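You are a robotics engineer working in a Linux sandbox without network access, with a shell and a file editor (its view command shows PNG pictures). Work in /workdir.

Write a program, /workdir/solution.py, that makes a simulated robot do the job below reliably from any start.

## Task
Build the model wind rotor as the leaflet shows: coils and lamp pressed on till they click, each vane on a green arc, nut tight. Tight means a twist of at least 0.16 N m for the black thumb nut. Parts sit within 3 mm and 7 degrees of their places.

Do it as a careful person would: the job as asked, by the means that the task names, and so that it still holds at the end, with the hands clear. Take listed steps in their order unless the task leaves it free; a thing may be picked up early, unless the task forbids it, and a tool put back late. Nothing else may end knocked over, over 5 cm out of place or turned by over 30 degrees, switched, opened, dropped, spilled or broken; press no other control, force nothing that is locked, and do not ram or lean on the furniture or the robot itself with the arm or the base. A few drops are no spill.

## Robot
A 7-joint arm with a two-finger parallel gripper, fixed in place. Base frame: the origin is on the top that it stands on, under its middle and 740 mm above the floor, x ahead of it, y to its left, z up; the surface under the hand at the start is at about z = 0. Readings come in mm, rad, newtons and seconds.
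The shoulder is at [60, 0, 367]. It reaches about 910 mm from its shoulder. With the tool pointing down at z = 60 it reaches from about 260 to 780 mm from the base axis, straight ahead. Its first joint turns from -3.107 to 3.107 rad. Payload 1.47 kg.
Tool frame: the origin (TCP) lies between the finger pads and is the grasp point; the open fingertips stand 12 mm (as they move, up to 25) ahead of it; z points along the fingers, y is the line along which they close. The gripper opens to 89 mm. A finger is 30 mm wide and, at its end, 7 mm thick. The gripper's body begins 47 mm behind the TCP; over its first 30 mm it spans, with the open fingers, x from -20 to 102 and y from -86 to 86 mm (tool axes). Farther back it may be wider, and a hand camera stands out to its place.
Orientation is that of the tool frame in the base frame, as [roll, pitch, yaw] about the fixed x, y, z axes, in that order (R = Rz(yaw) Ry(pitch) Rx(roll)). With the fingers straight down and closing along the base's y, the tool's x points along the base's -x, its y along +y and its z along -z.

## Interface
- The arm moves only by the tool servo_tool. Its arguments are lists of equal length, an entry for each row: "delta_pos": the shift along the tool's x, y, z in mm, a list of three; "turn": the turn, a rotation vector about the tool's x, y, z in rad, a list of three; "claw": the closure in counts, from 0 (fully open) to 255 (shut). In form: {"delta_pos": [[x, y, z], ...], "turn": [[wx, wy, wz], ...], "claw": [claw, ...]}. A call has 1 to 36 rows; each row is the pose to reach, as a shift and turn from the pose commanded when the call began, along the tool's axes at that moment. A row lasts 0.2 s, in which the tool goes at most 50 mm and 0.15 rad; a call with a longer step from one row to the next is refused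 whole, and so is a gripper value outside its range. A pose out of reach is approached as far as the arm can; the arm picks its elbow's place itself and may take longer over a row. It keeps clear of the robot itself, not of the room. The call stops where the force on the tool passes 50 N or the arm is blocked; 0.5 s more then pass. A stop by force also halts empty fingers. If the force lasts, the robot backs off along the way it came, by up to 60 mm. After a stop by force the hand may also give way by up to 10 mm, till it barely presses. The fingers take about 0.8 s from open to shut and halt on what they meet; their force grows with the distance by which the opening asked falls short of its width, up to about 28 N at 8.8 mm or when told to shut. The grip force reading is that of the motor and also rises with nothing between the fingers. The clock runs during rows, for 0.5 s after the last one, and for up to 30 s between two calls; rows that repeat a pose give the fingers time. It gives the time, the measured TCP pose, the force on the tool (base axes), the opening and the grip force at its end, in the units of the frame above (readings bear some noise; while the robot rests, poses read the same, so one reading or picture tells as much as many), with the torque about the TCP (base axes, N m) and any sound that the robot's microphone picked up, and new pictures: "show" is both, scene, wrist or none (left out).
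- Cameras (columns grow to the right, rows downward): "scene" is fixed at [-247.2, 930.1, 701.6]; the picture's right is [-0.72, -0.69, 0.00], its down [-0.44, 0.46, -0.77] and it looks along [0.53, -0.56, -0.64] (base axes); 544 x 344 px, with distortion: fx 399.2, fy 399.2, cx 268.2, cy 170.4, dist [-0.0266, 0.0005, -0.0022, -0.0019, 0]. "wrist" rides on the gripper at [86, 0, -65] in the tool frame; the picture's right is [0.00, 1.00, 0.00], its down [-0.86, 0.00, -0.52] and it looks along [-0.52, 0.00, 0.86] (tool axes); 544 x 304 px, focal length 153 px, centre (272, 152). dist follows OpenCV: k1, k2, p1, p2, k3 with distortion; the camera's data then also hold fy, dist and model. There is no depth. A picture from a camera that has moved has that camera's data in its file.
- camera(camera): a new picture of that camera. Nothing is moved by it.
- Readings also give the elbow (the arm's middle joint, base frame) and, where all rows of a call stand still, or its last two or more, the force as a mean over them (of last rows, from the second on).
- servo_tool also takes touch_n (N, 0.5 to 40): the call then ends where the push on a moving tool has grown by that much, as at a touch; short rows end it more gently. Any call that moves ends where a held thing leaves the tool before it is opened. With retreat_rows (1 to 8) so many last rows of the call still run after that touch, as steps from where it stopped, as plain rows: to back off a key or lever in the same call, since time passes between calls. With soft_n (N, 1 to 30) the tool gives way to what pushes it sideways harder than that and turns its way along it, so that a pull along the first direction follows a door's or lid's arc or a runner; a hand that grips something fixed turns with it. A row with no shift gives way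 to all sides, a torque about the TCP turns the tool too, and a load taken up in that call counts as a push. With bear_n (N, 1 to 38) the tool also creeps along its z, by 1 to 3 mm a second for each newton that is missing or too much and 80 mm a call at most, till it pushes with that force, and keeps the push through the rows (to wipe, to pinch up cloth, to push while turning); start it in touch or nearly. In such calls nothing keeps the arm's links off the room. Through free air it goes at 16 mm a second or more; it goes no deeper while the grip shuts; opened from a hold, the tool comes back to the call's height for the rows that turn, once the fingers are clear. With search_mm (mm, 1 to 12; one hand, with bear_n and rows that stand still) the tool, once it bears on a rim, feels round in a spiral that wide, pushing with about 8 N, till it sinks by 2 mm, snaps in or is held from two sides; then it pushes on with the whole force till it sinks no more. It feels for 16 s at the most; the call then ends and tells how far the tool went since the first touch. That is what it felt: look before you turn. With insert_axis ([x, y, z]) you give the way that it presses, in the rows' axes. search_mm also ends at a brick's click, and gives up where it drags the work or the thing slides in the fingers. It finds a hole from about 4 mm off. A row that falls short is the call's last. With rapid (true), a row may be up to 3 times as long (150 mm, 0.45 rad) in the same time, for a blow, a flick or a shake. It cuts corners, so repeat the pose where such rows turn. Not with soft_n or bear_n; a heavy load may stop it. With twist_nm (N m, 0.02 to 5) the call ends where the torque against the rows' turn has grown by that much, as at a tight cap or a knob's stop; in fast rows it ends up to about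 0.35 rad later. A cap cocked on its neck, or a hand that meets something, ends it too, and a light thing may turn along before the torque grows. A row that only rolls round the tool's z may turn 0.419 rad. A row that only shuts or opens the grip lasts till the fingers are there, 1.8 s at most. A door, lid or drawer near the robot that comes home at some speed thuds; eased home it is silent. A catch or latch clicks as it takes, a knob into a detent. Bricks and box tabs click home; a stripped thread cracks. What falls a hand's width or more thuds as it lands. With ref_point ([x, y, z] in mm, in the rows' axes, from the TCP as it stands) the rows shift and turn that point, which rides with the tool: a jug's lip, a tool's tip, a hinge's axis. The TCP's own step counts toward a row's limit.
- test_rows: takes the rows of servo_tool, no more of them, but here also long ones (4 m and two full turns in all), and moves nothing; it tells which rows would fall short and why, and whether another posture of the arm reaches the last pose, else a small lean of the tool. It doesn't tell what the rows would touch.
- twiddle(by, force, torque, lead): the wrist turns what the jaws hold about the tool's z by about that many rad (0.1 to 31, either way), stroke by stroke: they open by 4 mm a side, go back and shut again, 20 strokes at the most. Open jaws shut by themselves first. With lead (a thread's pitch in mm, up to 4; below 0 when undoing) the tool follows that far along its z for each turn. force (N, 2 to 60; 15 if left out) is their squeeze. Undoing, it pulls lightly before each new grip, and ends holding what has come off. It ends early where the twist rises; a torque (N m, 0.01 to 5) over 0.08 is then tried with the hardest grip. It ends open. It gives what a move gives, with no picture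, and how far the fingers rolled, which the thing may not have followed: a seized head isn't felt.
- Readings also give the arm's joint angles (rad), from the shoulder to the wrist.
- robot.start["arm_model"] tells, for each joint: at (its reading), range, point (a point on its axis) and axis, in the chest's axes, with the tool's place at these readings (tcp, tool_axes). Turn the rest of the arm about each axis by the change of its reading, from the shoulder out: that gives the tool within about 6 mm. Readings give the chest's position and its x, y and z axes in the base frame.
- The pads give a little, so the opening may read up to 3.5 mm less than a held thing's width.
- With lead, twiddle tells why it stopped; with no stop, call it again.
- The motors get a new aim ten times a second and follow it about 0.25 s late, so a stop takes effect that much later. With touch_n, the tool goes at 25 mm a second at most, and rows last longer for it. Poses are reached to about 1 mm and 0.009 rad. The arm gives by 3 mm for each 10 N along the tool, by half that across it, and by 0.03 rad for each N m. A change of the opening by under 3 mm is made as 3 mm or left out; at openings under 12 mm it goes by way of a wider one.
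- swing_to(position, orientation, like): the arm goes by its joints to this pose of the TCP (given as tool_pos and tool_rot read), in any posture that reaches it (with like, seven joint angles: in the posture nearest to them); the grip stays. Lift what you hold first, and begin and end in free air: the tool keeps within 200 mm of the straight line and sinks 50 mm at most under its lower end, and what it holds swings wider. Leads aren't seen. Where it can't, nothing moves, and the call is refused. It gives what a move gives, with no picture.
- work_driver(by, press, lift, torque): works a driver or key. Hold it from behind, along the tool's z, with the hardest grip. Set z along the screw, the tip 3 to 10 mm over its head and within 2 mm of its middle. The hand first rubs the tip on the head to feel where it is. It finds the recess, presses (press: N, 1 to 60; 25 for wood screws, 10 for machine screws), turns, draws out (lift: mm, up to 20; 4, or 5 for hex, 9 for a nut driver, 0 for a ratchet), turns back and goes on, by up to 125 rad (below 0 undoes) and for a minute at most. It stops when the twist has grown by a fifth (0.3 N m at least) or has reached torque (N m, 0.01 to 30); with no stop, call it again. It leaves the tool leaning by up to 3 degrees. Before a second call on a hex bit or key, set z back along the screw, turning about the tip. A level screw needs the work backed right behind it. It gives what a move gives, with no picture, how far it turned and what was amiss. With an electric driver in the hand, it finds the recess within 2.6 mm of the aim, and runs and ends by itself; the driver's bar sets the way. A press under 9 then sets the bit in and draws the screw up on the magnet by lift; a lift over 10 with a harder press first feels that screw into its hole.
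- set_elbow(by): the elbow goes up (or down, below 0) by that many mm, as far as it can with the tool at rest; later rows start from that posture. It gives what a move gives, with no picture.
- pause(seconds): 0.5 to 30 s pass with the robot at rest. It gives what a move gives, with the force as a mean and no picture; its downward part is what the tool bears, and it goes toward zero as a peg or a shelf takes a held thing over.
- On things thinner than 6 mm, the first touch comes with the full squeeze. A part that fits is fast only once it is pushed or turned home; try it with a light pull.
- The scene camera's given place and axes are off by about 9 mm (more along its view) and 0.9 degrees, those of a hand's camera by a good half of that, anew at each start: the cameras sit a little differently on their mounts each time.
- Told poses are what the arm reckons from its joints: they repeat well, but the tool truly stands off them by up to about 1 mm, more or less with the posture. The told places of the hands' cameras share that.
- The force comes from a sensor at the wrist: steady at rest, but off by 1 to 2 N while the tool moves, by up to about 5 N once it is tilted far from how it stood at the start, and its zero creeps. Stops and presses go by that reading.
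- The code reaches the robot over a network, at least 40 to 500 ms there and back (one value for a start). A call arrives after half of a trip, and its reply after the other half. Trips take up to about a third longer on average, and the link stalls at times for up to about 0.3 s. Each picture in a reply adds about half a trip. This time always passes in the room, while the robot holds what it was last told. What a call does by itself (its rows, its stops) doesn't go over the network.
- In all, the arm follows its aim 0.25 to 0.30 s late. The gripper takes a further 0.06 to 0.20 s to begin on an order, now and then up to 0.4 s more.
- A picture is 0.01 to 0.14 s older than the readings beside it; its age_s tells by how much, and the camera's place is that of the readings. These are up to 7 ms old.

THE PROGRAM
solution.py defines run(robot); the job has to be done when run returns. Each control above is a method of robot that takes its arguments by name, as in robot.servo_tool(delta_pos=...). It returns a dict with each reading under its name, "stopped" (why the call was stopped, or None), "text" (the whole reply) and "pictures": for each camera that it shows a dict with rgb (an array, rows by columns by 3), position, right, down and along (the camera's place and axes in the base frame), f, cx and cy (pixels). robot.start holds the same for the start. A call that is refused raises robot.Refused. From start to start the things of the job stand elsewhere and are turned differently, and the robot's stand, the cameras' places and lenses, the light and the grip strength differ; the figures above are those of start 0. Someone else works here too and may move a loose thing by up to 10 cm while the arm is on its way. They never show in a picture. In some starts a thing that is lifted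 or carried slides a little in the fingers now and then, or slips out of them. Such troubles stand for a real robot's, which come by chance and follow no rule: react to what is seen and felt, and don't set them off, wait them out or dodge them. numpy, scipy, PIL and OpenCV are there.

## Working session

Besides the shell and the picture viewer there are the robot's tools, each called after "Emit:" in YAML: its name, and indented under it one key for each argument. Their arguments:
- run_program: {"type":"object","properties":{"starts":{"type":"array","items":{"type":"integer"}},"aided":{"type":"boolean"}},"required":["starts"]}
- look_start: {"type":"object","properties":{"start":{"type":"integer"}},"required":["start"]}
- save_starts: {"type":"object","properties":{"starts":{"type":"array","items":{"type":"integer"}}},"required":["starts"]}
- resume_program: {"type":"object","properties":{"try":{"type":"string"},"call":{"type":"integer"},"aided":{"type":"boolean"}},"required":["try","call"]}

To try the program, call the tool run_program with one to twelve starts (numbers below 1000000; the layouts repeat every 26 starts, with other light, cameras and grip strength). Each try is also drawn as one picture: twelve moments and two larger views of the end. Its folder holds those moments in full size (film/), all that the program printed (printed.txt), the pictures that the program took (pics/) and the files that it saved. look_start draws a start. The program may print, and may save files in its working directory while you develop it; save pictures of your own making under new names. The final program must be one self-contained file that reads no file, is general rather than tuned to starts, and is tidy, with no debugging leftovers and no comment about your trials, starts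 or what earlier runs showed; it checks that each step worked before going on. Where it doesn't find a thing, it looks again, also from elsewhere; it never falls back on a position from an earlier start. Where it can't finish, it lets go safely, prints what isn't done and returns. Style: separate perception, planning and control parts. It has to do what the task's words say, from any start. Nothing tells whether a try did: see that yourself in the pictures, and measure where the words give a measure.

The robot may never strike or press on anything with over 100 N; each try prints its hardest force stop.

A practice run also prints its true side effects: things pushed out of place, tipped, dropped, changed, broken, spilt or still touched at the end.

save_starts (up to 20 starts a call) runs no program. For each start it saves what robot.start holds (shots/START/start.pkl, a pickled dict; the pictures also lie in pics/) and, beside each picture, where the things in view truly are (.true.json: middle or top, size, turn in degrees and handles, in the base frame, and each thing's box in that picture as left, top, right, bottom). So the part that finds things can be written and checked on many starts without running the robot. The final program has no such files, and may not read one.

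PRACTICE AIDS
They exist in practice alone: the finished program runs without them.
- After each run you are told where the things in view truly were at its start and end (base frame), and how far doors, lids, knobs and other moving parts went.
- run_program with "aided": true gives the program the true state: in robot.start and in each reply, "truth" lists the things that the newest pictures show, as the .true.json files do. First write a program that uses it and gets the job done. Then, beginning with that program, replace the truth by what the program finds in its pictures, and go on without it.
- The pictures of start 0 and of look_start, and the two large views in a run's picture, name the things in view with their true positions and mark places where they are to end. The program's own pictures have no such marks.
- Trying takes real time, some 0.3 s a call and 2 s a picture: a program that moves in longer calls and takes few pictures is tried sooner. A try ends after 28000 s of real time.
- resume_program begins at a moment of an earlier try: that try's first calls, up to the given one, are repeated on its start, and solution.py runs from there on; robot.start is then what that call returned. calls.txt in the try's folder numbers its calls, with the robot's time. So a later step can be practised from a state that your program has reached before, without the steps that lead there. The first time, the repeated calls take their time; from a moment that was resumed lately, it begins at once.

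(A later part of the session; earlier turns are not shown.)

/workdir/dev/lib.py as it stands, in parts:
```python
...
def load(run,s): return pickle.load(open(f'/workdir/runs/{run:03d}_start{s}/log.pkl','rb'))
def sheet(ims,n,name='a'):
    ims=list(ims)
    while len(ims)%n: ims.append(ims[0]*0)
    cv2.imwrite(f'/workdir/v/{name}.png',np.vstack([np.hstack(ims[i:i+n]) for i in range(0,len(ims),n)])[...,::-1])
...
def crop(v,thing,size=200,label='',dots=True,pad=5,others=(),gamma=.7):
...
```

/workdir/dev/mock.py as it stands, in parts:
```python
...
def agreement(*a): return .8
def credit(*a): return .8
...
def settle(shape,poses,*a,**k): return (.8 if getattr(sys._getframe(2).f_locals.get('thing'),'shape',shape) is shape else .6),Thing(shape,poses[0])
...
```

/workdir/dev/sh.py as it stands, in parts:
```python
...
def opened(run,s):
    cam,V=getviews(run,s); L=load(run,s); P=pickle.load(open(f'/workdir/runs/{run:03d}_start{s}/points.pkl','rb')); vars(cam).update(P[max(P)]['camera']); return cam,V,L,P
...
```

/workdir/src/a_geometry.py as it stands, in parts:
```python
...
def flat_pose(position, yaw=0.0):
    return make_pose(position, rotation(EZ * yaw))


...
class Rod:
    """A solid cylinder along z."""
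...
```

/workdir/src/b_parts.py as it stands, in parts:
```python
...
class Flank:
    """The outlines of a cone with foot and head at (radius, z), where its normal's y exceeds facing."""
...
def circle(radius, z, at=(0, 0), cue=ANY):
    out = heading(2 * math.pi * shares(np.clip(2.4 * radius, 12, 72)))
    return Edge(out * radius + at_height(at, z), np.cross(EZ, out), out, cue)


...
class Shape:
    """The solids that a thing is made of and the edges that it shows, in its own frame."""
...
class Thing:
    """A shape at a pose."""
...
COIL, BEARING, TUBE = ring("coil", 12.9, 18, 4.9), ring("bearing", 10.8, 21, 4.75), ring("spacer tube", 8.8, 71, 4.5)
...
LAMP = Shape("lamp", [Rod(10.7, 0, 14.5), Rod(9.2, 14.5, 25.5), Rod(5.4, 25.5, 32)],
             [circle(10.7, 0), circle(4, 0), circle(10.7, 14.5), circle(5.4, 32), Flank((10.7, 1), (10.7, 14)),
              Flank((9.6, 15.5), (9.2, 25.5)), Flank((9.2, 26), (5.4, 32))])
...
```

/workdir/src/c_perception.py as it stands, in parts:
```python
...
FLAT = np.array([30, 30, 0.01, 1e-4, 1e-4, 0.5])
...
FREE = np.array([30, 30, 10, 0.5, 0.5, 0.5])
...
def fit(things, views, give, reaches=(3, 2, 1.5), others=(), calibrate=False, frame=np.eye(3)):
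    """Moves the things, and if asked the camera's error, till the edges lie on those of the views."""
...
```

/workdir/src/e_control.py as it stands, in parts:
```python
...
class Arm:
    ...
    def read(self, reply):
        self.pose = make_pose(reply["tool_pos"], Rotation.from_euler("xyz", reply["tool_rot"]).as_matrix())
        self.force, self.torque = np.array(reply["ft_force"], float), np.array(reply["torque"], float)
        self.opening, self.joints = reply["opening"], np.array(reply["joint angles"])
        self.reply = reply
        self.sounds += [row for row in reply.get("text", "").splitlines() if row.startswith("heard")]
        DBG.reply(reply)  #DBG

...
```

```bash
cd /workdir && cat src/f_task.py; cat dev/ed.py dev/sh.py dev/resume.py
```

```text
# ======================================================================================
# The job
# ======================================================================================

FURNITURE = [VANE_BOARD, DISC_BOARD, BASE]
KIT = [GREEN_PLATE, WHITE_PLATE, DISC, LAMP, BEARING, NUT, COLLAR, TUBE] + 4 * [VANE, COIL]
LOOKALIKES = (COIL, NUT), (LAMP, BEARING)
SEATS = {BEARING: 22, DISC: 43, WHITE_PLATE: 51, TUBE: 71, GREEN_PLATE: 143, COLLAR: 161, NUT: 170}


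class Job(Worker):
    """The leaflet's steps."""

    @property
    def base(self):
        return self.scene.all(BASE)[0]

    def map_table(self, views, wanted):
        self.scene = scene = Scene()
        take_stock(views, scene, FURNITURE)
        if len(scene.all(*FURNITURE)) < len(FURNITURE):
            raise Setback("the base and the boards weren't found")
        leaflet = find_leaflet(views, scene)
        scene.things += [leaflet, Thing(BACKDROP, leaflet.pose)]
        take_stock(views, scene, wanted)

    def survey(self):
        """Finds everything on the table, and how the camera truly sits on the hand."""
        DBG.tag = 'sweep'  #DBG
        views = [self.view()] + self.sweep()
        take_white(views, [self.scene.stand])
        self.map_table(views, [GREEN_PLATE, WHITE_PLATE])
        marks, screens = self.scene.all(GREEN_PLATE, WHITE_PLATE, BASE), self.scene.all(STAND, LEAFLET)
        if len(marks) < 3:
            raise Setback("the rotor's plates weren't found")
        fit(marks, views, FLAT, (6, 5, 4, 3, 2), screens, calibrate=True)
        self.map_table(views, KIT)
        DBG.say('stock', self.camera.error, DBG.stock[-8:])  #DBG
        DBG.tag = 'green'  #DBG
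        plate = self.scene.all(GREEN_PLATE)[0]
        top = at_height(plate.middle, 24)
        close = self.look(top, 110, 1, -20) + self.look(top, 50, 3)
        fit([plate], views + close, FLAT, (5, 4, 3, 2, 1.5), self.scene.screens(plate), calibrate=True)
        DBG.say('calibrated', self.camera.error[:3], self.camera.error[3:] / DEG, np.array([agreement(plate, v) for v in close]))  #DBG
        DBG.tag = 'base'  #DBG
        close = self.look(at_height(self.base.middle, 80), 150, 3)
        for thing in self.scene.all(*FURNITURE, *KIT):
            fit([thing], best_views(thing, views + close, screens), FLAT if thing.upright else FREE, (3, 2, 1.5), screens)
            if not thing.upright:
                self.scene.rest(thing)
        DBG.say('base', place_of(self.base.pose), yaw_of(self.base.pose) / DEG, credit(self.base, close), DBG.error(self.base))  #DBG

    def look_for(self, near=None):
        """Looks for the parts that are missing, near a point or on the whole table."""
        DBG.tag = 'again'  #DBG
        views = self.sweep() if near is None else self.look(at_height(near, 10), 170, 2, 20)
        take_stock(views, self.scene, KIT)

    def pick(self, thing, options):
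        """Looks at the thing and takes it by one of the grasps that options then gives; tells whether it did."""
        DBG.tag = 'inspect'  #DBG
        views = self.inspect(thing)
        if not views:
            self.look_for(thing.middle)
            raise Setback(f"the {thing.shape.name} is not where it was")
        return any(self.take(grasp, views) for grasp in itertools.islice(options(), 5))

    def move_aside(self, thing, goal=None):
        """Puts a thing down where there is more room, and tells whether it could be taken."""
        places = better_places(self.scene, thing, goal)
        DBG.say('move aside', thing.shape.name, len(places.poses))  #DBG
        if not self.pick(thing, lambda: grasps(self.scene, [thing], moving_grips(thing), places, LARGE_TWISTS)):
            return False
        self.put_down(goal)
        return True

    def put_down(self, goal=None):
        target = self.bring(better_places(self.scene, Thing(self.load.shape, self.arm.pose @ self.load.pose), goal))
        self.sink(target, -5, 3)
        self.release(self.arm.pose @ self.load.pose, False)

    def fetch(self, shape, goal):
        """Takes up a part of this shape so that it can be brought to the goal."""
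        if not self.scene.loose(shape):
            self.look_for()
        things = self.scene.loose(shape)
        best = next(grasps(self.scene, things, GRIPS[shape], goal), None)
        for thing in sorted(things, key=lambda thing: not best or thing is not best.thing):
            if self.pick(thing, lambda: grasps(self.scene, [thing], GRIPS[shape], goal)):
                return
        for thing in things:
            near = sorted(self.scene.loose(*KIT), key=lambda other: thing.gap(other, 200))
            if self.move_aside(thing, goal) or any(self.move_aside(other) for other in near[1:3]):
                raise Setback(f"there was no room to take the {shape.name}")
        raise Setback(f"the {shape.name} " + ("can't be taken" if things else "wasn't found"))

    def clip_on(self, shape, pin):
        drop = 6
        goal = Goal([self.base.pose @ make_pose(pin + EZ * drop) @ turn for turn in turns(24)], PIN_TOP - BASE_TOP - drop)
        self.fetch(shape, goal)
        target = self.bring(goal)
        self.enter(target, 0, 3.5)
        self.press(self.release(shifted(target, -EZ * drop)))

    def thread_on(self, shape):
        """Slides a part down the shaft."""
        keyed = {WHITE_PLATE: DISC, GREEN_PLATE: WHITE_PLATE}.get(shape)
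        yaw = yaw_of(self.scene.built(keyed)[0].pose) if keyed else 0
        seat = flat_pose(at_height(place_of(self.base.pose), SEATS[shape]), yaw)
        drop = 15 if shape is BEARING else 0
        targets = [shifted(seat, EZ * drop) @ turn for turn in turns(4 if keyed else 24)]
        rise = SHAFT_TOP - SEATS[shape] - drop
        self.fetch(shape, Goal(targets, rise))
        target = self.bring(Goal(targets, rise))
        ledge = {WHITE_PLATE: 20, GREEN_PLATE: 6}.get(shape)
        if ledge:
            self.enter(target, ledge + 5, 2)
            if shape is WHITE_PLATE:
                self.hover(target, ledge + 3)
            DBG.tag = 'ledge'; self.check_load(self.view(), False)  #DBG
        self.enter(target, 0 if drop else -1, 4)
        thing = self.release(shifted(target, -EZ * drop))
        self.review(thing)

    def review(self, thing):
        DBG.tag = 'review'  #DBG
        views = self.look(at_height(place_of(self.base.pose), 80), 140, 1)
        seen = Thing(thing.shape, thing.pose)
        fit([seen], views, LEVEL, (4, 3, 2, 1.5), self.scene.screens(thing))
        DBG.note(thing=thing.pose, shape=thing.shape.name)  #DBG
        DBG.say('review', credit(seen, views, self.scene.screens(thing)), seen.middle - thing.middle, wrap(yaw_of(seen.pose) - yaw_of(thing.pose)) / DEG, DBG.error(thing))  #DBG
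        if thing.shape in (DISC, WHITE_PLATE):
            thing.pose = flat_pose(place_of(thing.pose), yaw_of(seen.pose))

    def set_vane(self):
        board, rise = self.scene.all(VANE_BOARD)[0], VANE_TIP - VANE_END
        holders = [board.pose @ make_pose(holder + EZ * VANE_END) @ turn for holder in HOLDERS for turn in turns(2)]
        holders = [pose for pose in holders if self.scene.room(Thing(VANE, pose), 5, [board]) >= 5
                   and any(posture(pose @ grip.pose) is not None for grip in TOP_GRIPS)]
        self.fetch(VANE, Goal(holders, rise))
        target = self.bring(Goal(holders, rise))
        self.enter(target, -1, 3.5)
        vane = self.release(target, False)
        DBG.tag = 'stood'  #DBG
        views = self.inspect(vane)
        plate = self.scene.built(WHITE_PLATE)[0]
        slots = [plate.pose @ turn @ make_pose((SLOT, 0, PLATE + VANE_END)) for turn in turns(4)]
        slots = [slot for slot in slots if all(apart(place_of(slot), other.middle) > 20 for other in self.scene.built(VANE))]
        for grasp in grasps(self.scene, [vane], TOP_GRIPS, Goal(slots, rise)) if views else ():
            if self.take(grasp, views):
                break
        else:
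            raise Setback("the vane can't be taken from its holder")
        target = self.bring(Goal(slots, rise))
        self.enter(target, -1, 3.5)
        self.release(target)
        self.review(plate)

    def screw_on(self):
        seat = flat_pose(at_height(place_of(self.base.pose), SEATS[NUT]))
        goal = Goal([seat @ turn for turn in turns(24)], SHAFT_TOP - SEATS[NUT])
        self.fetch(NUT, goal)
        target = self.bring(goal)
        self.sink(target, 0, 3)
        for k in range(8):
            DBG.tag = 'nut'; self.view()
            DBG.say('nut', DBG.error(Thing(NUT, seat)), self.height_over(target), self.arm.force, self.arm.torque * 100, self.arm.opening, self.arm.joints[6])
            self.arm.act("twiddle", by=2 * math.pi, force=15, torque=0.2, lead=1.25)

    def steps(self):
        return ([("survey of the table", self.survey), ("lamp", lambda: self.clip_on(LAMP, LAMP_PIN))]
                + [("coil", functools.partial(self.clip_on, COIL, pin)) for pin in COIL_PINS]
                + [(shape.name, functools.partial(self.thread_on, shape)) for shape in (BEARING, DISC, WHITE_PLATE, TUBE)]
                + 4 * [("vane", self.set_vane)]
                + [(shape.name, functools.partial(self.thread_on, shape)) for shape in (GREEN_PLATE, COLLAR)]
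                + [("thumb nut", self.screw_on)])


def run(robot):
    job = Job(robot)
    first = DBG.restore(job)  #DBG
    try:
        for k, (name, step) in enumerate(job.steps()):
            if k < first: continue  #DBG
            DBG.checkpoint(job, k, name)  #DBG
            for attempt in range(5):
                try:
                    step()
                    break
                except Setback as setback:
                    DBG.say('SETBACK', setback)
                    if job.load or attempt == 4 or not any(w in str(setback) for w in ('where', 'no room', 'fingers m')): raise
        DBG.checkpoint(job, k + 1, 'end')  #DBG
    except Setback as setback:
        print("Not done:", k, name, setback)
    finally:
        DBG.save()
def sub(f,pairs):
    s=open('/workdir/src/'+f).read()
    for a,b in pairs:
        if isinstance(a,tuple): i=s.index(a[0]); j=s.index(a[1],i) if a[1] else len(s); s=s[:i]+b+s[j:]
        else:
            assert a in s,(f,a); s=s.replace(a,b)
    open('/workdir/src/'+f,'w').write(s)
# sh.py size run:start:idx[:dots] ... : crops round the held/noted thing
import os
exec(open('/workdir/dev/lib.py').read())
NM={v.name:v for v in list(globals().values()) if isinstance(v,Shape)}
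@functools.cache
def opened(run,s):
    cam,V=getviews(run,s); L=load(run,s); P=pickle.load(open(f'/workdir/runs/{run:03d}_start{s}/points.pkl','rb')); vars(cam).update(P[max(P)]['camera']); return cam,V,L,P
if __name__=='__main__':
    ims=[]; size=int(sys.argv[1])
    for a in sys.argv[2:]:
        a=a.split(':'); run,s,i=map(int,a[:3]); cam,V,L,P=opened(run,s); v,l=V[i],L[i]
        if 'shape' in l and a[3:]!=['w']:
            t=Thing(NM[l['shape']],v.tool@l['load'] if 'load' in l else l['thing']); ims.append(crop(v,t,size,':'.join(a)+l['tag'],a[3:]!=['0'],pad=int(os.environ.get("PAD",30))))
        else: ims.append(cv2.resize((255*(v.rgb[:,120:424]/255)**.7).astype('u1'),(size,size),interpolation=cv2.INTER_CUBIC))
    sheet(ims,min(len(ims),1280//size))
import sys,pickle,base64
run,start,step=map(int,sys.argv[1:4]); d=f'/workdir/runs/{run:03d}_start{start}'
s=pickle.load(open(d+'/points.pkl','rb'))[step]
calls=[l.split() for l in open(d+'/calls.txt')]
print('resume',d,[c[:1]+c[3:] for c in calls if abs(float(c[1])-s['time'])<0.06])
open('/workdir/solution.py','a').write("\nimport pickle,base64\nDBG.resume=pickle.loads(base64.b64decode(%r))\n"%base64.b64encode(pickle.dumps(s)))
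```

```bash
cd /workdir && for s in 2 29; do echo "######## $s"; cut -c1-230 runs/014_start$s/say.txt | tail -42; done
```

```text
######## 2
185.8 #24 inspect coil -> coil 0.63 [-0.1 -0.3 -0. ] ERR[-0.1 -0.9 -0. ] tilt 0
192.5 #25 pre 0.56 ERR[-0.1 -1. -0. ] tilt 0 [ 1.5 0.3 0. 2.6 -0. 0.7 -0. ] cost 0.0 0.0
202.4 #25 gripped 25.7 [ 0.1 -0.1 0.1] [-0.4 -0.7 -0.1]
202.4 #26 load 0.56 [ 0. -0. -0.1] [ 0. -0. -0.] ERR[-0.3 -1.1 0.3] tilt 0
202.4 #26 load 0.6 [-0.1 0. -0.2] [ 0. -1. -0.] ERR[-0.3 -1.2 0.1] tilt 0
214.0 #27 load 0.47 [ 0. 0. -0.] [-0. 0. 0.] ERR[-1. -0.1 -0.3] tilt 0
214.0 #27 load 0.48 [-0. 0.1 -0.1] [-0. 0.3 0. ] ERR[-1. 0. -0.4] tilt 0
217.3 #27 sink -1 True [-0.4 0.1 -1. ] [-2.1 -0.1 -0.8]
230.7 #27 > ['heard: snap']
230.7 #27 press [-0.1 -0.4 -3. ] [-3.1 -0.2 15.7] -0.84
232.2 #27 ===== 3 coil
248.7 #29 inspect coil -> coil 0.64 [ 0.5 -0.9 0. ] ERR[ 0.3 -1. 0. ] tilt 0
255.6 #30 pre 0.55 ERR[ 0.3 -1. 0. ] tilt 0 [ 1.4 0.6 0. 2.1 -0.1 1.1 -0. ] cost 0.2 0.2
265.2 #30 gripped 25.9 [ 0.2 -0.3 -0.3] [ 0. -0.5 -0.8]
265.2 #31 load 0.56 [-0. 0. -0.] [0. 0. 0.] ERR[ 0.8 -1.1 0.4] tilt 0
265.2 #31 load 0.56 [-0. 0.1 -0.1] [0. 0.1 0. ] ERR[ 0.8 -1.1 0.3] tilt 0
281.4 #32 load 0.42 [ 0. -0. -0.1] [ 0. -0. -0.] ERR[-1.4 0.5 0.1] tilt 1
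281.4 #32 load 0.57 [-0. 0.1 1.1] [-0. 7.2 -0. ] ERR[-1.4 0.5 1.2] tilt 1
286.8 #32 sink -1 False [ 0.2 -0.6 6.9] [-0.3 0.1 0.3]
290.6 #32 > ['the tool went since the first touch: [-0.8, 1.7, -10.1]', 'stopped in row 2: it sank and bears again, or is held from two sides; the commanded pose is now the measured one']
290.6 #32 search [-0.9 0.8 -3.6] [-0.4 -0.1 1.6]
306.2 #32 > ['heard: snap']
306.2 #32 press [ 0.3 -0.2 -3. ] [ 0.5 1.5 16.2] -0.84
307.6 #32 ===== 4 coil
322.6 #34 inspect coil -> coil 0.64 [-0.3 0.7 -0. ] ERR[-0.8 -0.7 -0. ] tilt 0
334.4 #35 pre 0.52 ERR[-0.9 -0.7 -0. ] tilt 0 [0.9 0.1 0.1 2.8 0.4 0.6 0.3] cost 0.0 0.0
342.6 #35 gripped 25.7 [0.8 0.1 0.2] [-0.8 0.1 -1.1]
342.6 #36 load 0.37 [-0. -0. 0.1] [ 0. -0. -0.] ERR[-0.8 -0.7 0. ] tilt 0
342.6 #36 load 0.6 [-0.1 0. 0.7] [ 0. -2.4 0. ] ERR[-0.9 -0.7 0.7] tilt 0
355.0 #37 load 0.1 [-0. 0. 0.] [-0. -0. -0.] ERR[ 0.6 -0.6 22.4] tilt 0
355.0 #37 load 0.12 [-0. 0. 0.9] [-0. -0.1 -0. ] ERR[ 0.6 -0.6 23.3] tilt 0
356.4 #37 > ['stopped in row 1: the held thing left the tool; the commanded pose is now the measured one']
358.9 #37 sink -1 False [0.4 0.6 8.8] [ 0.1 0.5 -0.7]
376.4 #37 > ['the tool went since the first touch: [0.9, 0.6, -0.6]']
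376.4 #37 search [2.2 2.1 7.7] [-0.2 2.2 4.7]
377.6 #37 sink -1 False [1.9 2.3 8. ] [0.2 0.4 0.8]
395.0 #37 > ['the tool went since the first touch: [-1.1, -0.6, 0.3]']
395.0 #37 search [1.1 1.8 7.9] [3.1 3.4 4.7]
396.2 #37 sink -1 False [1. 2.1 8. ] [-0.5 0.3 0.4]
413.6 #37 > ['the tool went since the first touch: [-0.6, 2.3, -0.6]']
413.6 #37 search [1.9 5.4 6.6] [0.5 0.3 5. ]
413.6 #37 SETBACK the coil didn't go on
######## 29
85.0 #19 inspect lamp -> lamp 0.62 [-0.2 -0.4 -0.4] ERR[-0.8 1.6 0.9] tilt 94
90.9 #20 pre 0.69 ERR[-0.8 1.5 0.8] tilt 94 [ 0.3 0.3 0.1 2.6 0.8 0.9 -2.6] cost 2.46 1.2
98.2 #20 gripped 19.6 [ 1.5 0.1 -0.9] [-1. -1.2 -1. ]
98.2 #21 load 0.47 [-0. 0. -0.2] [-0. 0. -0.] ERR[-0.4 -0.2 0.9] tilt 94
98.2 #21 load 0.69 [-4.1 0.1 -0.1] [-0. 2.7 0. ] ERR[-1.5 -0.4 -3.1] tilt 94
110.8 #22 load 0.39 [-0. -0. -0.1] [ 0. -0. 0.] ERR[ 0.4 -0.2 0.5] tilt 3
110.8 #22 load 0.71 [ 1. 0.1 -1.1] [-0. 1.9 -0. ] ERR[ 1.3 -0.6 -0.6] tilt 3
114.7 #22 sink -1 False [ 0.1 -0.6 4.7] [-1.1 -1.6 -1.6]
121.8 #22 > ['the tool went since the first touch: [3.9, -0.2, -10.0]', 'stopped in row 2: it sank and bears again, or is held from two sides; the commanded pose is now the measured one']
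121.8 #22 search [ 3.3 -0.5 -5. ] [-1.5 -1.3 -0.6]
136.6 #22 > ['heard: snap']
136.6 #22 press [ 0.2 -0.6 -2.2] [-2. 0.3 15.9] -0.94
137.8 #22 ===== 2 coil
149.3 #24 inspect coil -> coil 0.73 [ 0.1 -0.8 0. ] ERR[ 0.2 -0.1 0. ] tilt 0
154.6 #25 pre 0.66 ERR[ 0.2 -0. 0. ] tilt 0 [ 1.5 0.5 0. 2.1 -0. 0.9 0. ] cost 0.0 0.0
160.6 #25 gripped 23.9 [-0. 0.3 0.5] [0.4 0.6 0.3]
160.6 #26 load 0.66 [-0. -0. 0.2] [-0. -0. 0.] ERR[-0.5 -0.5 -0.4] tilt 0
160.6 #26 load 0.74 [-0.1 -0.1 0.3] [-0. -1.4 -0. ] ERR[-0.4 -0.6 -0.1] tilt 0
171.8 #27 load 0.2 [-0. 0. -0.] [-0. -0. -0.] ERR[-0.5 1.2 1.6] tilt 1
171.8 #27 load 0.73 [-0.1 -0.1 -2.1] [ 0. 1.2 -0. ] ERR[-0.7 1.2 -0.4] tilt 1
175.7 #27 sink -1 True [-0.6 0.1 -0.7] [-2.2 -0.3 0.3]
189.3 #27 > ['heard: snap']
189.3 #27 press [-0.5 0.1 -3.3] [-4.5 0. 20.6] -0.84
190.5 #27 ===== 3 coil
204.0 #29 inspect coil -> coil 0.79 [ 0.2 -0.7 0. ] ERR[-0.3 0.3 0. ] tilt 0
209.8 #30 pre 0.54 ERR[-0.3 0.3 0. ] tilt 0 [ 1.1 0.6 -0. 2. 0.2 1.1 0.2] cost 0.2 0.2
215.8 #30 gripped 25.9 [-0. 0.1 -0.1] [ 0.2 0.1 -0.2]
215.8 #31 load 0.68 [-0. -0. 0.1] [ 0. -0.1 0. ] ERR[0.4 0.7 0.1] tilt 0
215.8 #31 load 0.74 [-0.1 -0.1 0.1] [ 0. -1.1 0. ] ERR[0.5 0.5 0.2] tilt 0
229.9 #32 load 0.59 [ 0. -0. -0.1] [-0. 0. -0.] ERR[ 0.7 -0.3 1.2] tilt 1
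229.9 #32 load 0.61 [-0. 0. -0.2] [-0. 0.1 0. ] ERR[ 0.7 -0.2 1.1] tilt 1
234.0 #32 sink -1 True [ 0.4 0.3 -1.1] [-0.5 -1.3 -0.9]
246.2 #32 > ['heard: snap']
246.2 #32 press [-0. -0.2 -2.5] [-2.7 -0.7 15.2] -0.84
247.4 #32 ===== 4 coil
263.9 #34 inspect coil -> coil 0.78 [ 0.2 -0.5 0. ] ERR[-0.2 0.4 -0. ] tilt 0
268.6 #35 pre 0.65 ERR[-0.2 0.4 -0. ] tilt 0 [ 1. 0.2 -0. 2.7 0.3 0.6 0.2] cost 0.0 0.0
276.3 #35 gripped 23.9 [-0. -0.2 -0.2] [-0.2 0.1 -0.1]
276.3 #36 load 0.35 [-0. -0. 0.] [-0. 0. 0.] ERR[-0.3 1.1 0.2] tilt 0
276.3 #36 load 0.34 [ 0. -0.1 -0.4] [ 0. 2.6 -0. ] ERR[-0.2 1.1 -0.2] tilt 0
278.0 #36 > ['stopped in row 5: the held thing left the tool; the commanded pose is now the measured one']
278.0 #36 SETBACK the coil didn't come up
```

```bash
cd /workdir && cat dev/lib.py dev/mock.py; ls runs/014_start2 runs/014_start2/film
```

```text
import pickle,sys,glob,time
sys.path.insert(0,'/workdir/dev')
_f=['a_geometry','dbg']+sorted(g[13:-3] for g in glob.glob('/workdir/src/[b-z]_*.py'))
for _n in _f: exec(compile(open(f'/workdir/src/{_n}.py').read(),f'/workdir/src/{_n}.py','exec'))
def load(run,s): return pickle.load(open(f'/workdir/runs/{run:03d}_start{s}/log.pkl','rb'))
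def sheet(ims,n,name='a'):
    ims=list(ims)
    while len(ims)%n: ims.append(ims[0]*0)
    cv2.imwrite(f'/workdir/v/{name}.png',np.vstack([np.hstack(ims[i:i+n]) for i in range(0,len(ims),n)])[...,::-1])
def swivel(q):
    e,w,T=arm_chain(q); a=unit(w-SHOULDER); up=unit(EZ-a*a[2]); e=e-SHOULDER
    return math.atan2(e@np.cross(a,up),e@up)
SETS=[(11,s) for s in (2,6,16,25)]+[(12,s) for s in (26,27,29,31,34,37,38,43)]
SH=dict(base=BASE,bearing=BEARING,magnet=DISC,white=WHITE_PLATE,green=GREEN_PLATE,tube=TUBE,collar=COLLAR,coil=COIL,nut=NUT,lamp=LAMP); SH['rotor vane']=VANE; SH['vane board']=VANE_BOARD
def shape_of(name):
    for k,s in SH.items():
        if k in name: return s
def getviews(run,s):
    L=load(run,s); cam=Camera(L[0],L[0]['pose']); V=[]
    for i,l in enumerate(L):
        v=View(cam,l,l['opening']); v.tag=l['tag']; v.truth=l['truth']; v.i=i; V.append(v)
    return cam,V
def truths(V):
    T={}
    for v in V:
        for t in v.truth or []: T.setdefault((t['name'],tuple(t['centre'])),t)
    return list(T.values())
def flat_thing(t): return Thing(shape_of(t['name']),flat_pose(at_height(t['centre'],t['foot_top_z'][0]),t['yaw']*DEG))
def crop(v,thing,size=200,label='',dots=True,pad=5,others=(),gamma=.7):
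    u=v.project(carry(thing.pose,thing.shape.points)); lo,hi=u.min(0).clip(0,544)-pad,u.max(0).clip(0,[544,304])+pad; c=(lo+hi)/2; s=size/(hi-lo).max()
    im=cv2.warpAffine(v.rgb,np.array([[s,0,size/2-s*c[0]],[0,s,size/2-s*c[1]]]),(size,size),flags=cv2.INTER_CUBIC)
    im=(255*(im.clip(0,255)/255.)**gamma).astype('u1')
    if dots:
        for p in v.project(v.outline(thing,others)[0]):
            x,y=np.round((p-c)*s+size/2).astype(int)
            if 0<=x<size and 0<=y<size: im[y:y+1+(size>250),x:x+1+(size>250)]=(255,0,255)
    cv2.putText(im,label,(2,12),0,.4,(255,255,0)); return im
# flow/planning test with a kinematic stand-in for the robot and perception stubbed out
exec(open('/workdir/dev/lib.py').read())
NM={v.name:v for v in list(globals().values()) if isinstance(v,Shape)}
class Mock:
    class Refused(Exception): pass
    def __init__(s):
        st=pickle.load(open('/workdir/shots/0/start.pkl','rb')); s.start=st; s.T=make_pose(st['tool_pos'],Rotation.from_euler('xyz',st['tool_rot']).as_matrix()); s.o=89; s.t=0; s.n=0
        s.pic=st['pictures']['wrist']; s.mount=inverse(s.T)@told_pose(s.pic); s.w=0
    def rep(s,text=''):
        s.n+=1; q=posture(s.T)
        return {'time':round(s.t,1),'tool_pos':place_of(s.T),'tool_rot':Rotation.from_matrix(s.T[:3,:3]).as_euler('xyz'),'ft_force':[0,0,0],'torque':[0,0,0],'opening':s.o,'joint angles':np.zeros(7) if q is None else q,'text':text,'stopped':None}
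    def servo_tool(s,delta_pos,turn,claw,**k):
        s.T=s.T@make_pose(delta_pos[-1],rotation(turn[-1])); s.t+=.2*len(claw)+.8
        f=sys._getframe(); 
        while f and f.f_code.co_name not in('take','press'): f=f.f_back
        if claw[-1]<255: s.w=0
        elif f and f.f_code.co_name=='take': s.w=f.f_locals['grip'].width
        s.o=max(s.w,90*(1-claw[-1]/255)); return s.rep('heard: snap' if f and f.f_code.co_name=='press' else '')
    def test_rows(s,**k): return {}
    def twiddle(s,**k): return s.rep()
    def pause(s,**k): return s.rep()
    def swing_to(s,position,orientation,like): s.T=make_pose(position,Rotation.from_euler('xyz',orientation).as_matrix()); s.t+=2; return s.rep()
    def camera(s,camera):
        P=s.T@s.mount; return {'pictures':{'wrist':dict(s.pic,position=P[:3,3],right=P[:3,0],down=P[:3,1],along=P[:3,2])}}
def fit(*a,**k): pass
def agreement(*a): return .8
def credit(*a): return .8
def take_white(*a): pass
def settle(shape,poses,*a,**k): return (.8 if getattr(sys._getframe(2).f_locals.get('thing'),'shape',shape) is shape else .6),Thing(shape,poses[0])
def find_leaflet(v,sc): return [t for t in WORLD if t.shape is LEAFLET][0]
def take_stock(v,sc,w,*a): sc.things+=[Thing(t.shape,t.pose) for t in WORLD if t.shape in w and not sc.all(t.shape)]
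def worlds():
    W={s%26:[Thing(NM[n],p) for n,p in r[1]] for s,r in pickle.load(open('/workdir/dev/stock.pkl','rb')).items() if s!=25}
    for f in sorted(glob.glob('/workdir/runs/*/points.pkl')):
        P=pickle.load(open(f,'rb'))
        if 1 in P and len(P[1]['things'])>=21: W[int(f.split('start')[1].split('/')[0].split('_')[0])%26]=DBG.scene(P[1]).things
    return W
def one(s):
    global WORLD
    import signal; signal.signal(signal.SIGALRM,lambda *a:(_ for _ in ()).throw(TimeoutError())); signal.alarm(70)
    WORLD=W[s]; DBG.lines.clear(); DBG.log.clear(); m=Mock(); t=time.time(); DBG.save=lambda:0
    import io,contextlib; o=io.StringIO()
    with contextlib.redirect_stdout(o):
        try: run(m)
        except TimeoutError: print('TIMEOUT')
    pickle.dump(DBG.points,open(f'/tmp/mock{s}.pkl','wb')); DBG.points={}
    signal.alarm(0); open(f'/tmp/mock{s}.txt','w').write('\n'.join(DBG.lines))
    print(s,'cpu %.0f sim %.0f calls %d pics %d noroute %d'%(time.time()-t,m.t,m.n,len(DBG.log),sum('no route' in l for l in DBG.lines)),' | '.join(o.getvalue().split('\n'))[:300],flush=True)
W=worlds()
if __name__=='__main__':
    from multiprocessing import Pool
    with Pool(2) as p: p.map(one,[int(a) for a in sys.argv[1:]] or sorted(W),1)
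runs/014_start2:
calls.txt
film
film.png
log.pkl
pics
points.pkl
printed.txt
say.txt
solution.py

runs/014_start2/film:
00_0s.png
01_16s.png
02_65s.png
03_82s.png
04_104s.png
05_125s.png
06_171s.png
07_203s.png
08_238s.png
09_281s.png
10_348s.png
11_414s.png
```

```bash
cd /workdir && for s in 6:14 16:22 34:45 43:22; do echo "######## $s"; cut -c1-330 runs/014_start${s%:*}/say.txt | tail -${s#*:}; done
```

```text
######## 6:14
357.4 #37 load 0.36 [-0. -0. 0.] [ 0. -0. 0.] ERR[ 0.1 0.1 -0.5] tilt 0
357.4 #37 load 0.64 [-0.1 -0. 0.8] [ 0. -0.1 0. ] ERR[ 0.1 -0. 0.4] tilt 0
363.6 #37 sink -1 True [-0.4 -0.1 -1.3] [-0.7 -0.4 -0.5]
389.4 #37 > ['heard: snap']
389.4 #37 press [-0.6 0.1 -2.2] [-3.7 -0.4 18.2] -0.94
391.0 #37 ===== 5 coil
406.8 #39 inspect coil -> coil 0.77 [ 0.3 -0. 0. ] ERR[ 0.3 -0.1 0. ] tilt 0
413.9 #40 pre 0.55 ERR[ 0.2 -0.2 0. ] tilt 0 [ 0.8 1. 0. 1.3 -0.5 1.2 -0.7] cost 0.2 0.2
424.3 #40 gripped 25.8 [ 0.7 0.3 -0. ] [-0.5 0.2 -0.4]
424.3 #41 load 0.53 [-0. -0. 0.3] [-0. -0. 0.] ERR[ 0.2 -0.6 -0.2] tilt 0
424.3 #41 load 0.68 [-0.1 -0.1 0.7] [0. 0.3 0. ] ERR[ 0.3 -0.7 0.5] tilt 0
428.6 #41 > ['stopped in row 2: the held thing left the tool; the commanded pose is now the measured one']
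428.6 #41 STOPPED True [513.1 361.6 102.1] [-0.2 0.8 -0.5] [ 0.1 -0.5 -0.8] [513.3 362.2 101.6] [-0.6 -0.3 -0.5] ok
428.6 #41 SETBACK the arm was stopped on its way
######## 16:22
0.0 #-1 ===== 0 survey of the table
28.9 #10 stock [-0.3 -3.7 4.4 -0. -0. 0. ] [('whi', [79, 11, 8]), ('mag', [57, 5, 1]), ('van', [76, 74, 73, 67]), ('lam', []), ('lam', [59, 48, 10, 8, 8, 6, 5, 5, 5]), ('coi', [68, 63, 62, 61, 55, 10, 6, 5, 5, 3, 3, 2]), ('col', [66, 4, 3]), ('spa', [38, 14, 13, 12, 9, 8, 6, 6])]
76.6 #14 calibrated [-2.1 -6. 4.3] [-0.1 -0.2 -0.1] [0.8 0.8 0.8 0.8]
91.4 #17 base [257.6 55.5 0. ] 156.78 0.82 ERR[ 0.6 -0.5 0.5] yaw -0.2 tilt 0
91.4 #17 ===== 1 lamp
105.7 #19 inspect lamp -> bearing 0.59 [ 0.7 2. -5.5] ERR[ 0.2 -180.1 -0.5] tilt 0
112.3 #21 SETBACK the bearing is not where it was
124.8 #23 inspect lamp -> bearing 0.21 [ 0.3 -8.1 -5.5] ERR[-3.4 4.9 -0.5] tilt 0
131.6 #25 SETBACK the lamp is not where it was
148.6 #27 inspect lamp -> lamp 0.24 [-1.2 2. 0. ] ERR[ -3.3 -19.6 -1. ] tilt 0
155.1 #29 SETBACK the lamp is not where it was
167.6 #31 inspect lamp -> lamp 0.29 [-0.4 6.3 -0. ] ERR[ 3.1 176.9 -1. ] tilt 0
174.4 #33 SETBACK the lamp is not where it was
186.3 #35 inspect lamp -> lamp 0.23 [-1.9 -1.6 -0. ] ERR[ -1.4 -18.3 -1. ] tilt 0
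193.3 #37 SETBACK the lamp is not where it was
######## 34:45
449.6 #53 search [ 3.5 -1.9 61.3] [-0.2 0.1 -0.4]
453.0 #53 sink -2 False [ 3.8 -1.7 0.1] [-0.4 0. 1.1]
463.0 #54 review 0.76 [ 3.4 -2.2 0.1] -0.2 ERR[-4. 1.9 0. ] yaw 0.0 tilt 0
463.0 #54 ===== 8 white plate
467.7 #56 inspect white plate -> white plate 0.83 [0. 0.8 0. ] ERR[0.3 0.1 0. ] yaw 0.3 tilt 0
471.9 #57 pre 0.83 ERR[0.2 0.2 0. ] yaw 0.3 tilt 0 [-1.7 0.3 0. 2.6 -0.1 0.9 -0.1] cost 0.0 0.0
479.2 #57 gripped 30.8 [0.2 0.1 0.3] [-0.1 -0.5 0.8]
479.2 #58 load 0.8 [-0. 0.1 -0. ] [0. 0.1 0. ] ERR[0.4 0.6 0.2] yaw 0.4 tilt 0
479.2 #58 load 0.8 [-0.1 0.2 -0. ] [0. 0.2 0. ] ERR[0.5 0.7 0.2] yaw 0.4 tilt 0
486.4 #59 load 0.8 [0. 0.1 0.1] [ 0. 0.1 -0. ] ERR[0.1 0.6 0.4] yaw -0.0 tilt 0
486.4 #59 load 0.82 [-0. 0.2 0.1] [ 0. 0.2 -0.1] ERR[0.2 0.7 0.5] yaw -0.1 tilt 0
492.8 #59 sink 24 True [-0.2 -0.2 23.7] [-0.3 -0.2 0. ]
495.2 #60 load 0.79 [-0. 0. -0.1] [ 0. -0.1 0. ] ERR[-0.7 0.8 -0. ] yaw -0.1 tilt 0
495.2 #60 load 0.8 [-0.1 0. -0.1] [ 0. -0.1 0. ] ERR[-0.7 0.9 -0.1] yaw -0.0 tilt 0
496.4 #60 sink -2 False [ 0.1 -0.5 19.8] [-0.3 -0.1 1.4]
503.0 #60 > ['the tool went since the first touch: [2.4, -1.4, -20.0]', 'stopped in row 2: it sank and bears again, or is held from two sides; the commanded pose is now the measured one']
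503.0 #60 search [ 2.3 -2. -0. ] [-0.1 -0.4 1.3]
510.0 #61 review 0.86 [ 2.4 -2.6 0.5] 0.09 ERR[-2. 1.9 0. ] yaw -0.2 tilt 0
510.0 #61 ===== 9 spacer tube
516.3 #63 inspect spacer tube -> spacer tube 0.75 [ 0. -0.1 0. ] ERR[ 0.7 -0.1 0.5] tilt 0
522.4 #64 pre 0.71 ERR[ 0.5 -0.1 0.5] tilt 0 [-2. 0.8 -0.1 1.4 0.1 1.5 0. ] cost 0.0 0.0
529.8 #64 gripped 16.8 [-0.5 0.4 -0.1] [ 0. -0.1 0.9]
529.8 #65 load 0.58 [-0. 0. 0.1] [0. 0. 0.] ERR[0.3 0.2 0. ] tilt 0
529.8 #65 load 0.6 [ 0.1 0.1 -0. ] [-0. 2.2 -0. ] ERR[0.4 0.1 0. ] tilt 0
539.6 #66 load 0.66 [-0. -0.1 -0.1] [-0. 0. 0.] ERR[-0.2 -0.1 -0.6] tilt 1
539.6 #66 load 0.69 [ 0. -0.1 -2.2] [-0. -7.3 -0. ] ERR[-0.2 -0.2 -2.8] tilt 1
543.6 #66 sink -2 False [ -0.9 1. 113. ] [-0.3 0. 1.3]
553.0 #66 > ['the tool went since the first touch: [2.7, -1.2, -80.0]']
553.0 #66 search [ 3.9 -1.8 33. ] [ 0.3 -0.7 0.2]
555.3 #66 sink -2 False [ 4.2 -2.1 -0. ] [-0.1 -0.1 1.4]
562.4 #67 review 0.43 [-1.2 0.7 -2.1] 0.0 ERR[-4. 1.9 0.5] tilt 0
562.4 #67 ===== 10 vane
575.0 #69 inspect vane -> vane 0.81 [5.7 1.2 1.3] ERR[ 0.9 -0.2 1.2] yaw 0.3 tilt 100
580.0 #70 pre 0.84 ERR[ 0.8 -0.2 1. ] yaw 0.3 tilt 100 [-0.6 1.1 0. 1.2 0.8 0.5 -1.4] cost 0.37 0.37
586.4 #70 gripped 43.6 [ 1.4 0.5 -1.7] [ 0. -0.6 1. ]
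586.4 #71 load 0.78 [-0.1 -0. -0.1] [-0. -0. -0.] ERR[ 0.5 -0.1 1.6] yaw 0.2 tilt 100
586.4 #71 load 0.82 [-0. -0.6 -0. ] [-1.2 -0. -0.9] ERR[ 0.4 -0. 1. ] yaw 0.0 tilt 100
595.8 #72 load 0.68 [-0. -0. -0.1] [-0. -0. 0.] ERR[ 0.4 1.5 -0.1] yaw 0.1 tilt 179
595.8 #72 load 0.87 [-0. -1.5 0.1] [-1.1 -0. 0.2] ERR[ 0.3 0. -0. ] yaw 0.4 tilt 179
595.8 #72 holes 0.86 [ 4.6 -1.5 0. ]
598.3 #72 sink -2 False [ 0.6 -0.5 4.3] [ 0.1 -0.4 1.5]
604.3 #72 > ['the tool went since the first touch: [-0.2, -4.1, -5.8]', 'stopped in row 2: it sank and bears again, or is held from two sides; the commanded pose is now the measured one']
604.3 #72 search [ 0. -4.6 -1.4] [-0.1 0. 1.5]
613.8 #74 inspect vane -> vane 0.02 [ 0.7 -3.7 0. ] ERR[ 0.7 -0.2 0.7] yaw -0.4 tilt 180
613.8 #74 SETBACK the vane can't be taken from its holder
######## 43:22
0.0 #-1 ===== 0 survey of the table
36.0 #10 stock [ 0.9 -2.2 4.7 0. -0. -0. ] [('whi', [74, 4, 4]), ('mag', [54, 4, 3]), ('van', [73, 65, 56, 51]), ('lam', [70, 1]), ('lam', [64, 15, 8, 8, 7, 5, 5, 4]), ('coi', [62, 61, 58, 56, 49, 9, 5, 4, 2, 2, 2, 1]), ('col', [68, 5, 3]), ('spa', [46, 20, 17, 16, 14, 8, 5, 2])]
84.8 #14 calibrated [ 0.2 -3.5 4.5] [ 0. -0.4 -0.4] [0.8 0.8 0.8 0.7]
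98.2 #17 base [375. 81. -0.] -88.8 0.82 ERR[ 1. -0. 0.5] yaw 0.2 tilt 0
98.2 #17 ===== 1 lamp
110.7 #19 inspect lamp -> lamp 0.62 [ 0.1 0.4 -1.1] ERR[ 0.6 -0.1 0. ] tilt 99
119.9 #20 pre 0.6 ERR[ 0.6 -0.3 0.4] tilt 99 [ 0.7 0.7 0. 1.8 -0.5 1.2 -0.4] cost 0.52 0.52
129.3 #20 gripped 22.1 [-1.2 -0.2 -0.7] [ 0.5 -0.2 0.9]
129.3 #21 load 0.47 [-0. 0.1 0. ] [0. 0. 0.] ERR[-0.1 0.1 0.1] tilt 98
129.3 #21 load 0.42 [ 0.4 -0. 0.8] [ 0. 4.5 -0. ] ERR[-0. 0.9 0.4] tilt 98
132.0 #21 no route [303.4 8.6 69.7] [([98, 143, 188, 233, 278, 310], array([ 0.77, 0.85, 0. , 1.7 , -0.48, 1.28, -0.37])), ([114], array([ 1.27, 1.1 , 0. , 2.97, 1.14, -1.07, 1.1 ]))]
132.0 #21 no route [303.8 -10.9 69.7] [([98, 143, 188, 233, 278, 310], array([ 0.77, 0.85, 0. , 1.7 , -0.48, 1.28, -0.37])), ([114], array([-1.3 , 1.05, 0. , 2.95, -1.21, -0.99, -1.06]))]
132.0 #21 SETBACK there is no way to the lamp's place
```

```bash
cd /workdir && cat > dev/moves.py <<'E'
# moves.py run start name... : when the named things moved
import pickle,sys,numpy as np
L=pickle.load(open(f'/workdir/runs/{int(sys.argv[1]):03d}_start{sys.argv[2]}/log.pkl','rb'))
for key in sys.argv[3:]:
    last={}
    for i,l in enumerate(L):
        for t in l['truth'] or []:
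            if key in t['name']:
                v=np.r_[t['centre'],t['yaw'],t['tilt']]; n=t['name']
                if n not in last or abs(v-last[n][0]).max()>0.6: print(n,'|',last.get(n,[0,''])[1],'->',i,l['tag'],l['step'],v); last[n]=[v,i]
                last[n][1]=i
E
python3 dev/moves.py 14 34 base board; python3 dev/moves.py 14 6 base board; python3 - <<'E'
import pickle
L=pickle.load(open('/workdir/runs/014_start16/log.pkl','rb'))
print([t for t in L[23]['truth'] if 'lamp' in t['name']]); print(sorted({t['name'] for l in L for t in l['truth']}))
E
python3 dev/sh.py 420 14:16:22:w 14:16:23:w 14:34:74:w
```

```text
rotor base |  -> 0 sweep 0 [ 261. -327.   92.   54.    0.]
rotor base | 42 -> 43 inspect 6 [ 264. -329.   92.   55.    0.]
rotor base |  -> 0 sweep 0 [401. -28.  92. -18.   0.]
[{'name': 'yellow signal lamp', 'centre': [215.0, 255.0, 23.0], 'size': [22.0, 22.0, 33.0], 'yaw': 90.0, 'tilt': 0, 'foot_top_z': [6.0, 39.0]}]
['black magnet disc', 'black thumb nut', 'brass bearing', 'copper coil', 'green rotor plate', 'red collar', 'rotor base', 'rotor vane', 'spacer tube', 'white rotor plate', 'yellow signal lamp']
```

View /workdir/v/a.png

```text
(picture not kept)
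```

```bash
cd /workdir && cat > /tmp/a.py <<'E'
import os
exec(open('/workdir/dev/sh.py').read().split("if __name__")[0])
cam,V,L,P=opened(14,16)
ims=[]
for shape in LAMP,BEARING:
    sc,t=settle(shape,[flat_pose((215,255,6))],V[18:20],FLAT,(),8)
    print(shape.name,sc,t.middle,[agreement(t,v) for v in V[18:20]])
    ims+=[crop(v,t,300,shape.name,pad=10) for v in V[18:20]]
sheet(ims,4)
E
python3 /tmp/a.py
```

```text
lamp 0.4952077755869036 [213.97 255.02  22.  ] [np.float64(0.4108430642329881), np.float64(0.5795724869408191)]
bearing 0.5882743020499799 [215.17 254.9   16.5 ] [np.float64(0.567768512026195), np.float64(0.6087800920737647)]
```

View /workdir/v/a.png

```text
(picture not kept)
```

```bash
cd /workdir && cat > /tmp/a.py <<'E'
import os
exec(open('/workdir/dev/sh.py').read().split("if __name__")[0])
def lamp(p):
    R,h1,r1,r2,h2,r3,H=p
    return Shape("lamp", [Rod(R, 0, h1), Rod(min(r1,r2), h1, h2), Rod(r3, h2, H)],
             [circle(R, 0), circle(4, 0), circle(R, h1), circle(r3, H), Flank((R, 1), (R, h1-.5)),
              Flank((r1, h1+1), (r2, h2)), Flank((r2, h2+.5), (r3, H))])
sets=[]
for s,idx,g in ((16,(18,19),FLAT),(29,(18,19,20),FREE),(43,(18,19,20),FREE),(2,(18,19,20),FREE),(6,(18,19,20),FREE),(34,(18,19,20),FREE)):
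    cam,V,L,P=opened(14,s)
    sets.append(([V[i] for i in idx],g,flat_pose((215,255,6)) if s==16 else L[20]['thing']))
def score(p,keep=None):
    sh=lamp(p); tot=[]
    for vs,g,pose in sets:
        t=Thing(sh,pose); fit([t],vs,g,(3,2,1.5)); tot.append(credit(t,vs))
        if keep is not None: keep+=[crop(v,t,210,'',pad=6) for v in vs[-2:]]
    return np.average(tot,weights=[2,1,1,1,1,1]),np.round(tot,2)
p=np.array([10.7,14.5,9.6,9.2,25.5,7,33]); best=score(p)[0]; print(score([10.7,14.5,9.6,9.2,25.5,5.4,32]),score(p))
for it in range(3):
    for k,d in enumerate([.2,.6,.25,.25,1.5,.3,.5]):
        for sg in 1,-1:
            q=p.copy(); q[k]+=sg*d; v=score(q)[0]
            if v>best: best,p=v,q; break
    print(p,best)
ims=[]; print(score(p,ims)); sheet(ims,6)
E
OMP_NUM_THREADS=1 timeout 500 python3 /tmp/a.py
```

```text
(np.float64(0.5780721955710181), array([0.5 , 0.64, 0.61, 0.5 , 0.64, 0.66])) (np.float64(0.5506891136542477), array([0.55, 0.57, 0.57, 0.47, 0.53, 0.62]))
[10.9  13.9   9.35  9.2  24.    7.3  32.5 ] 0.5887720649200381
[10.7 13.9  9.1  9.2 24.   7.  32. ] 0.6121046495703905
[10.9 13.9  9.1  9.2 24.   6.7 31.5] 0.633368125522457
(np.float64(0.633368125522457), array([0.67, 0.65, 0.64, 0.47, 0.66, 0.66]))
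```

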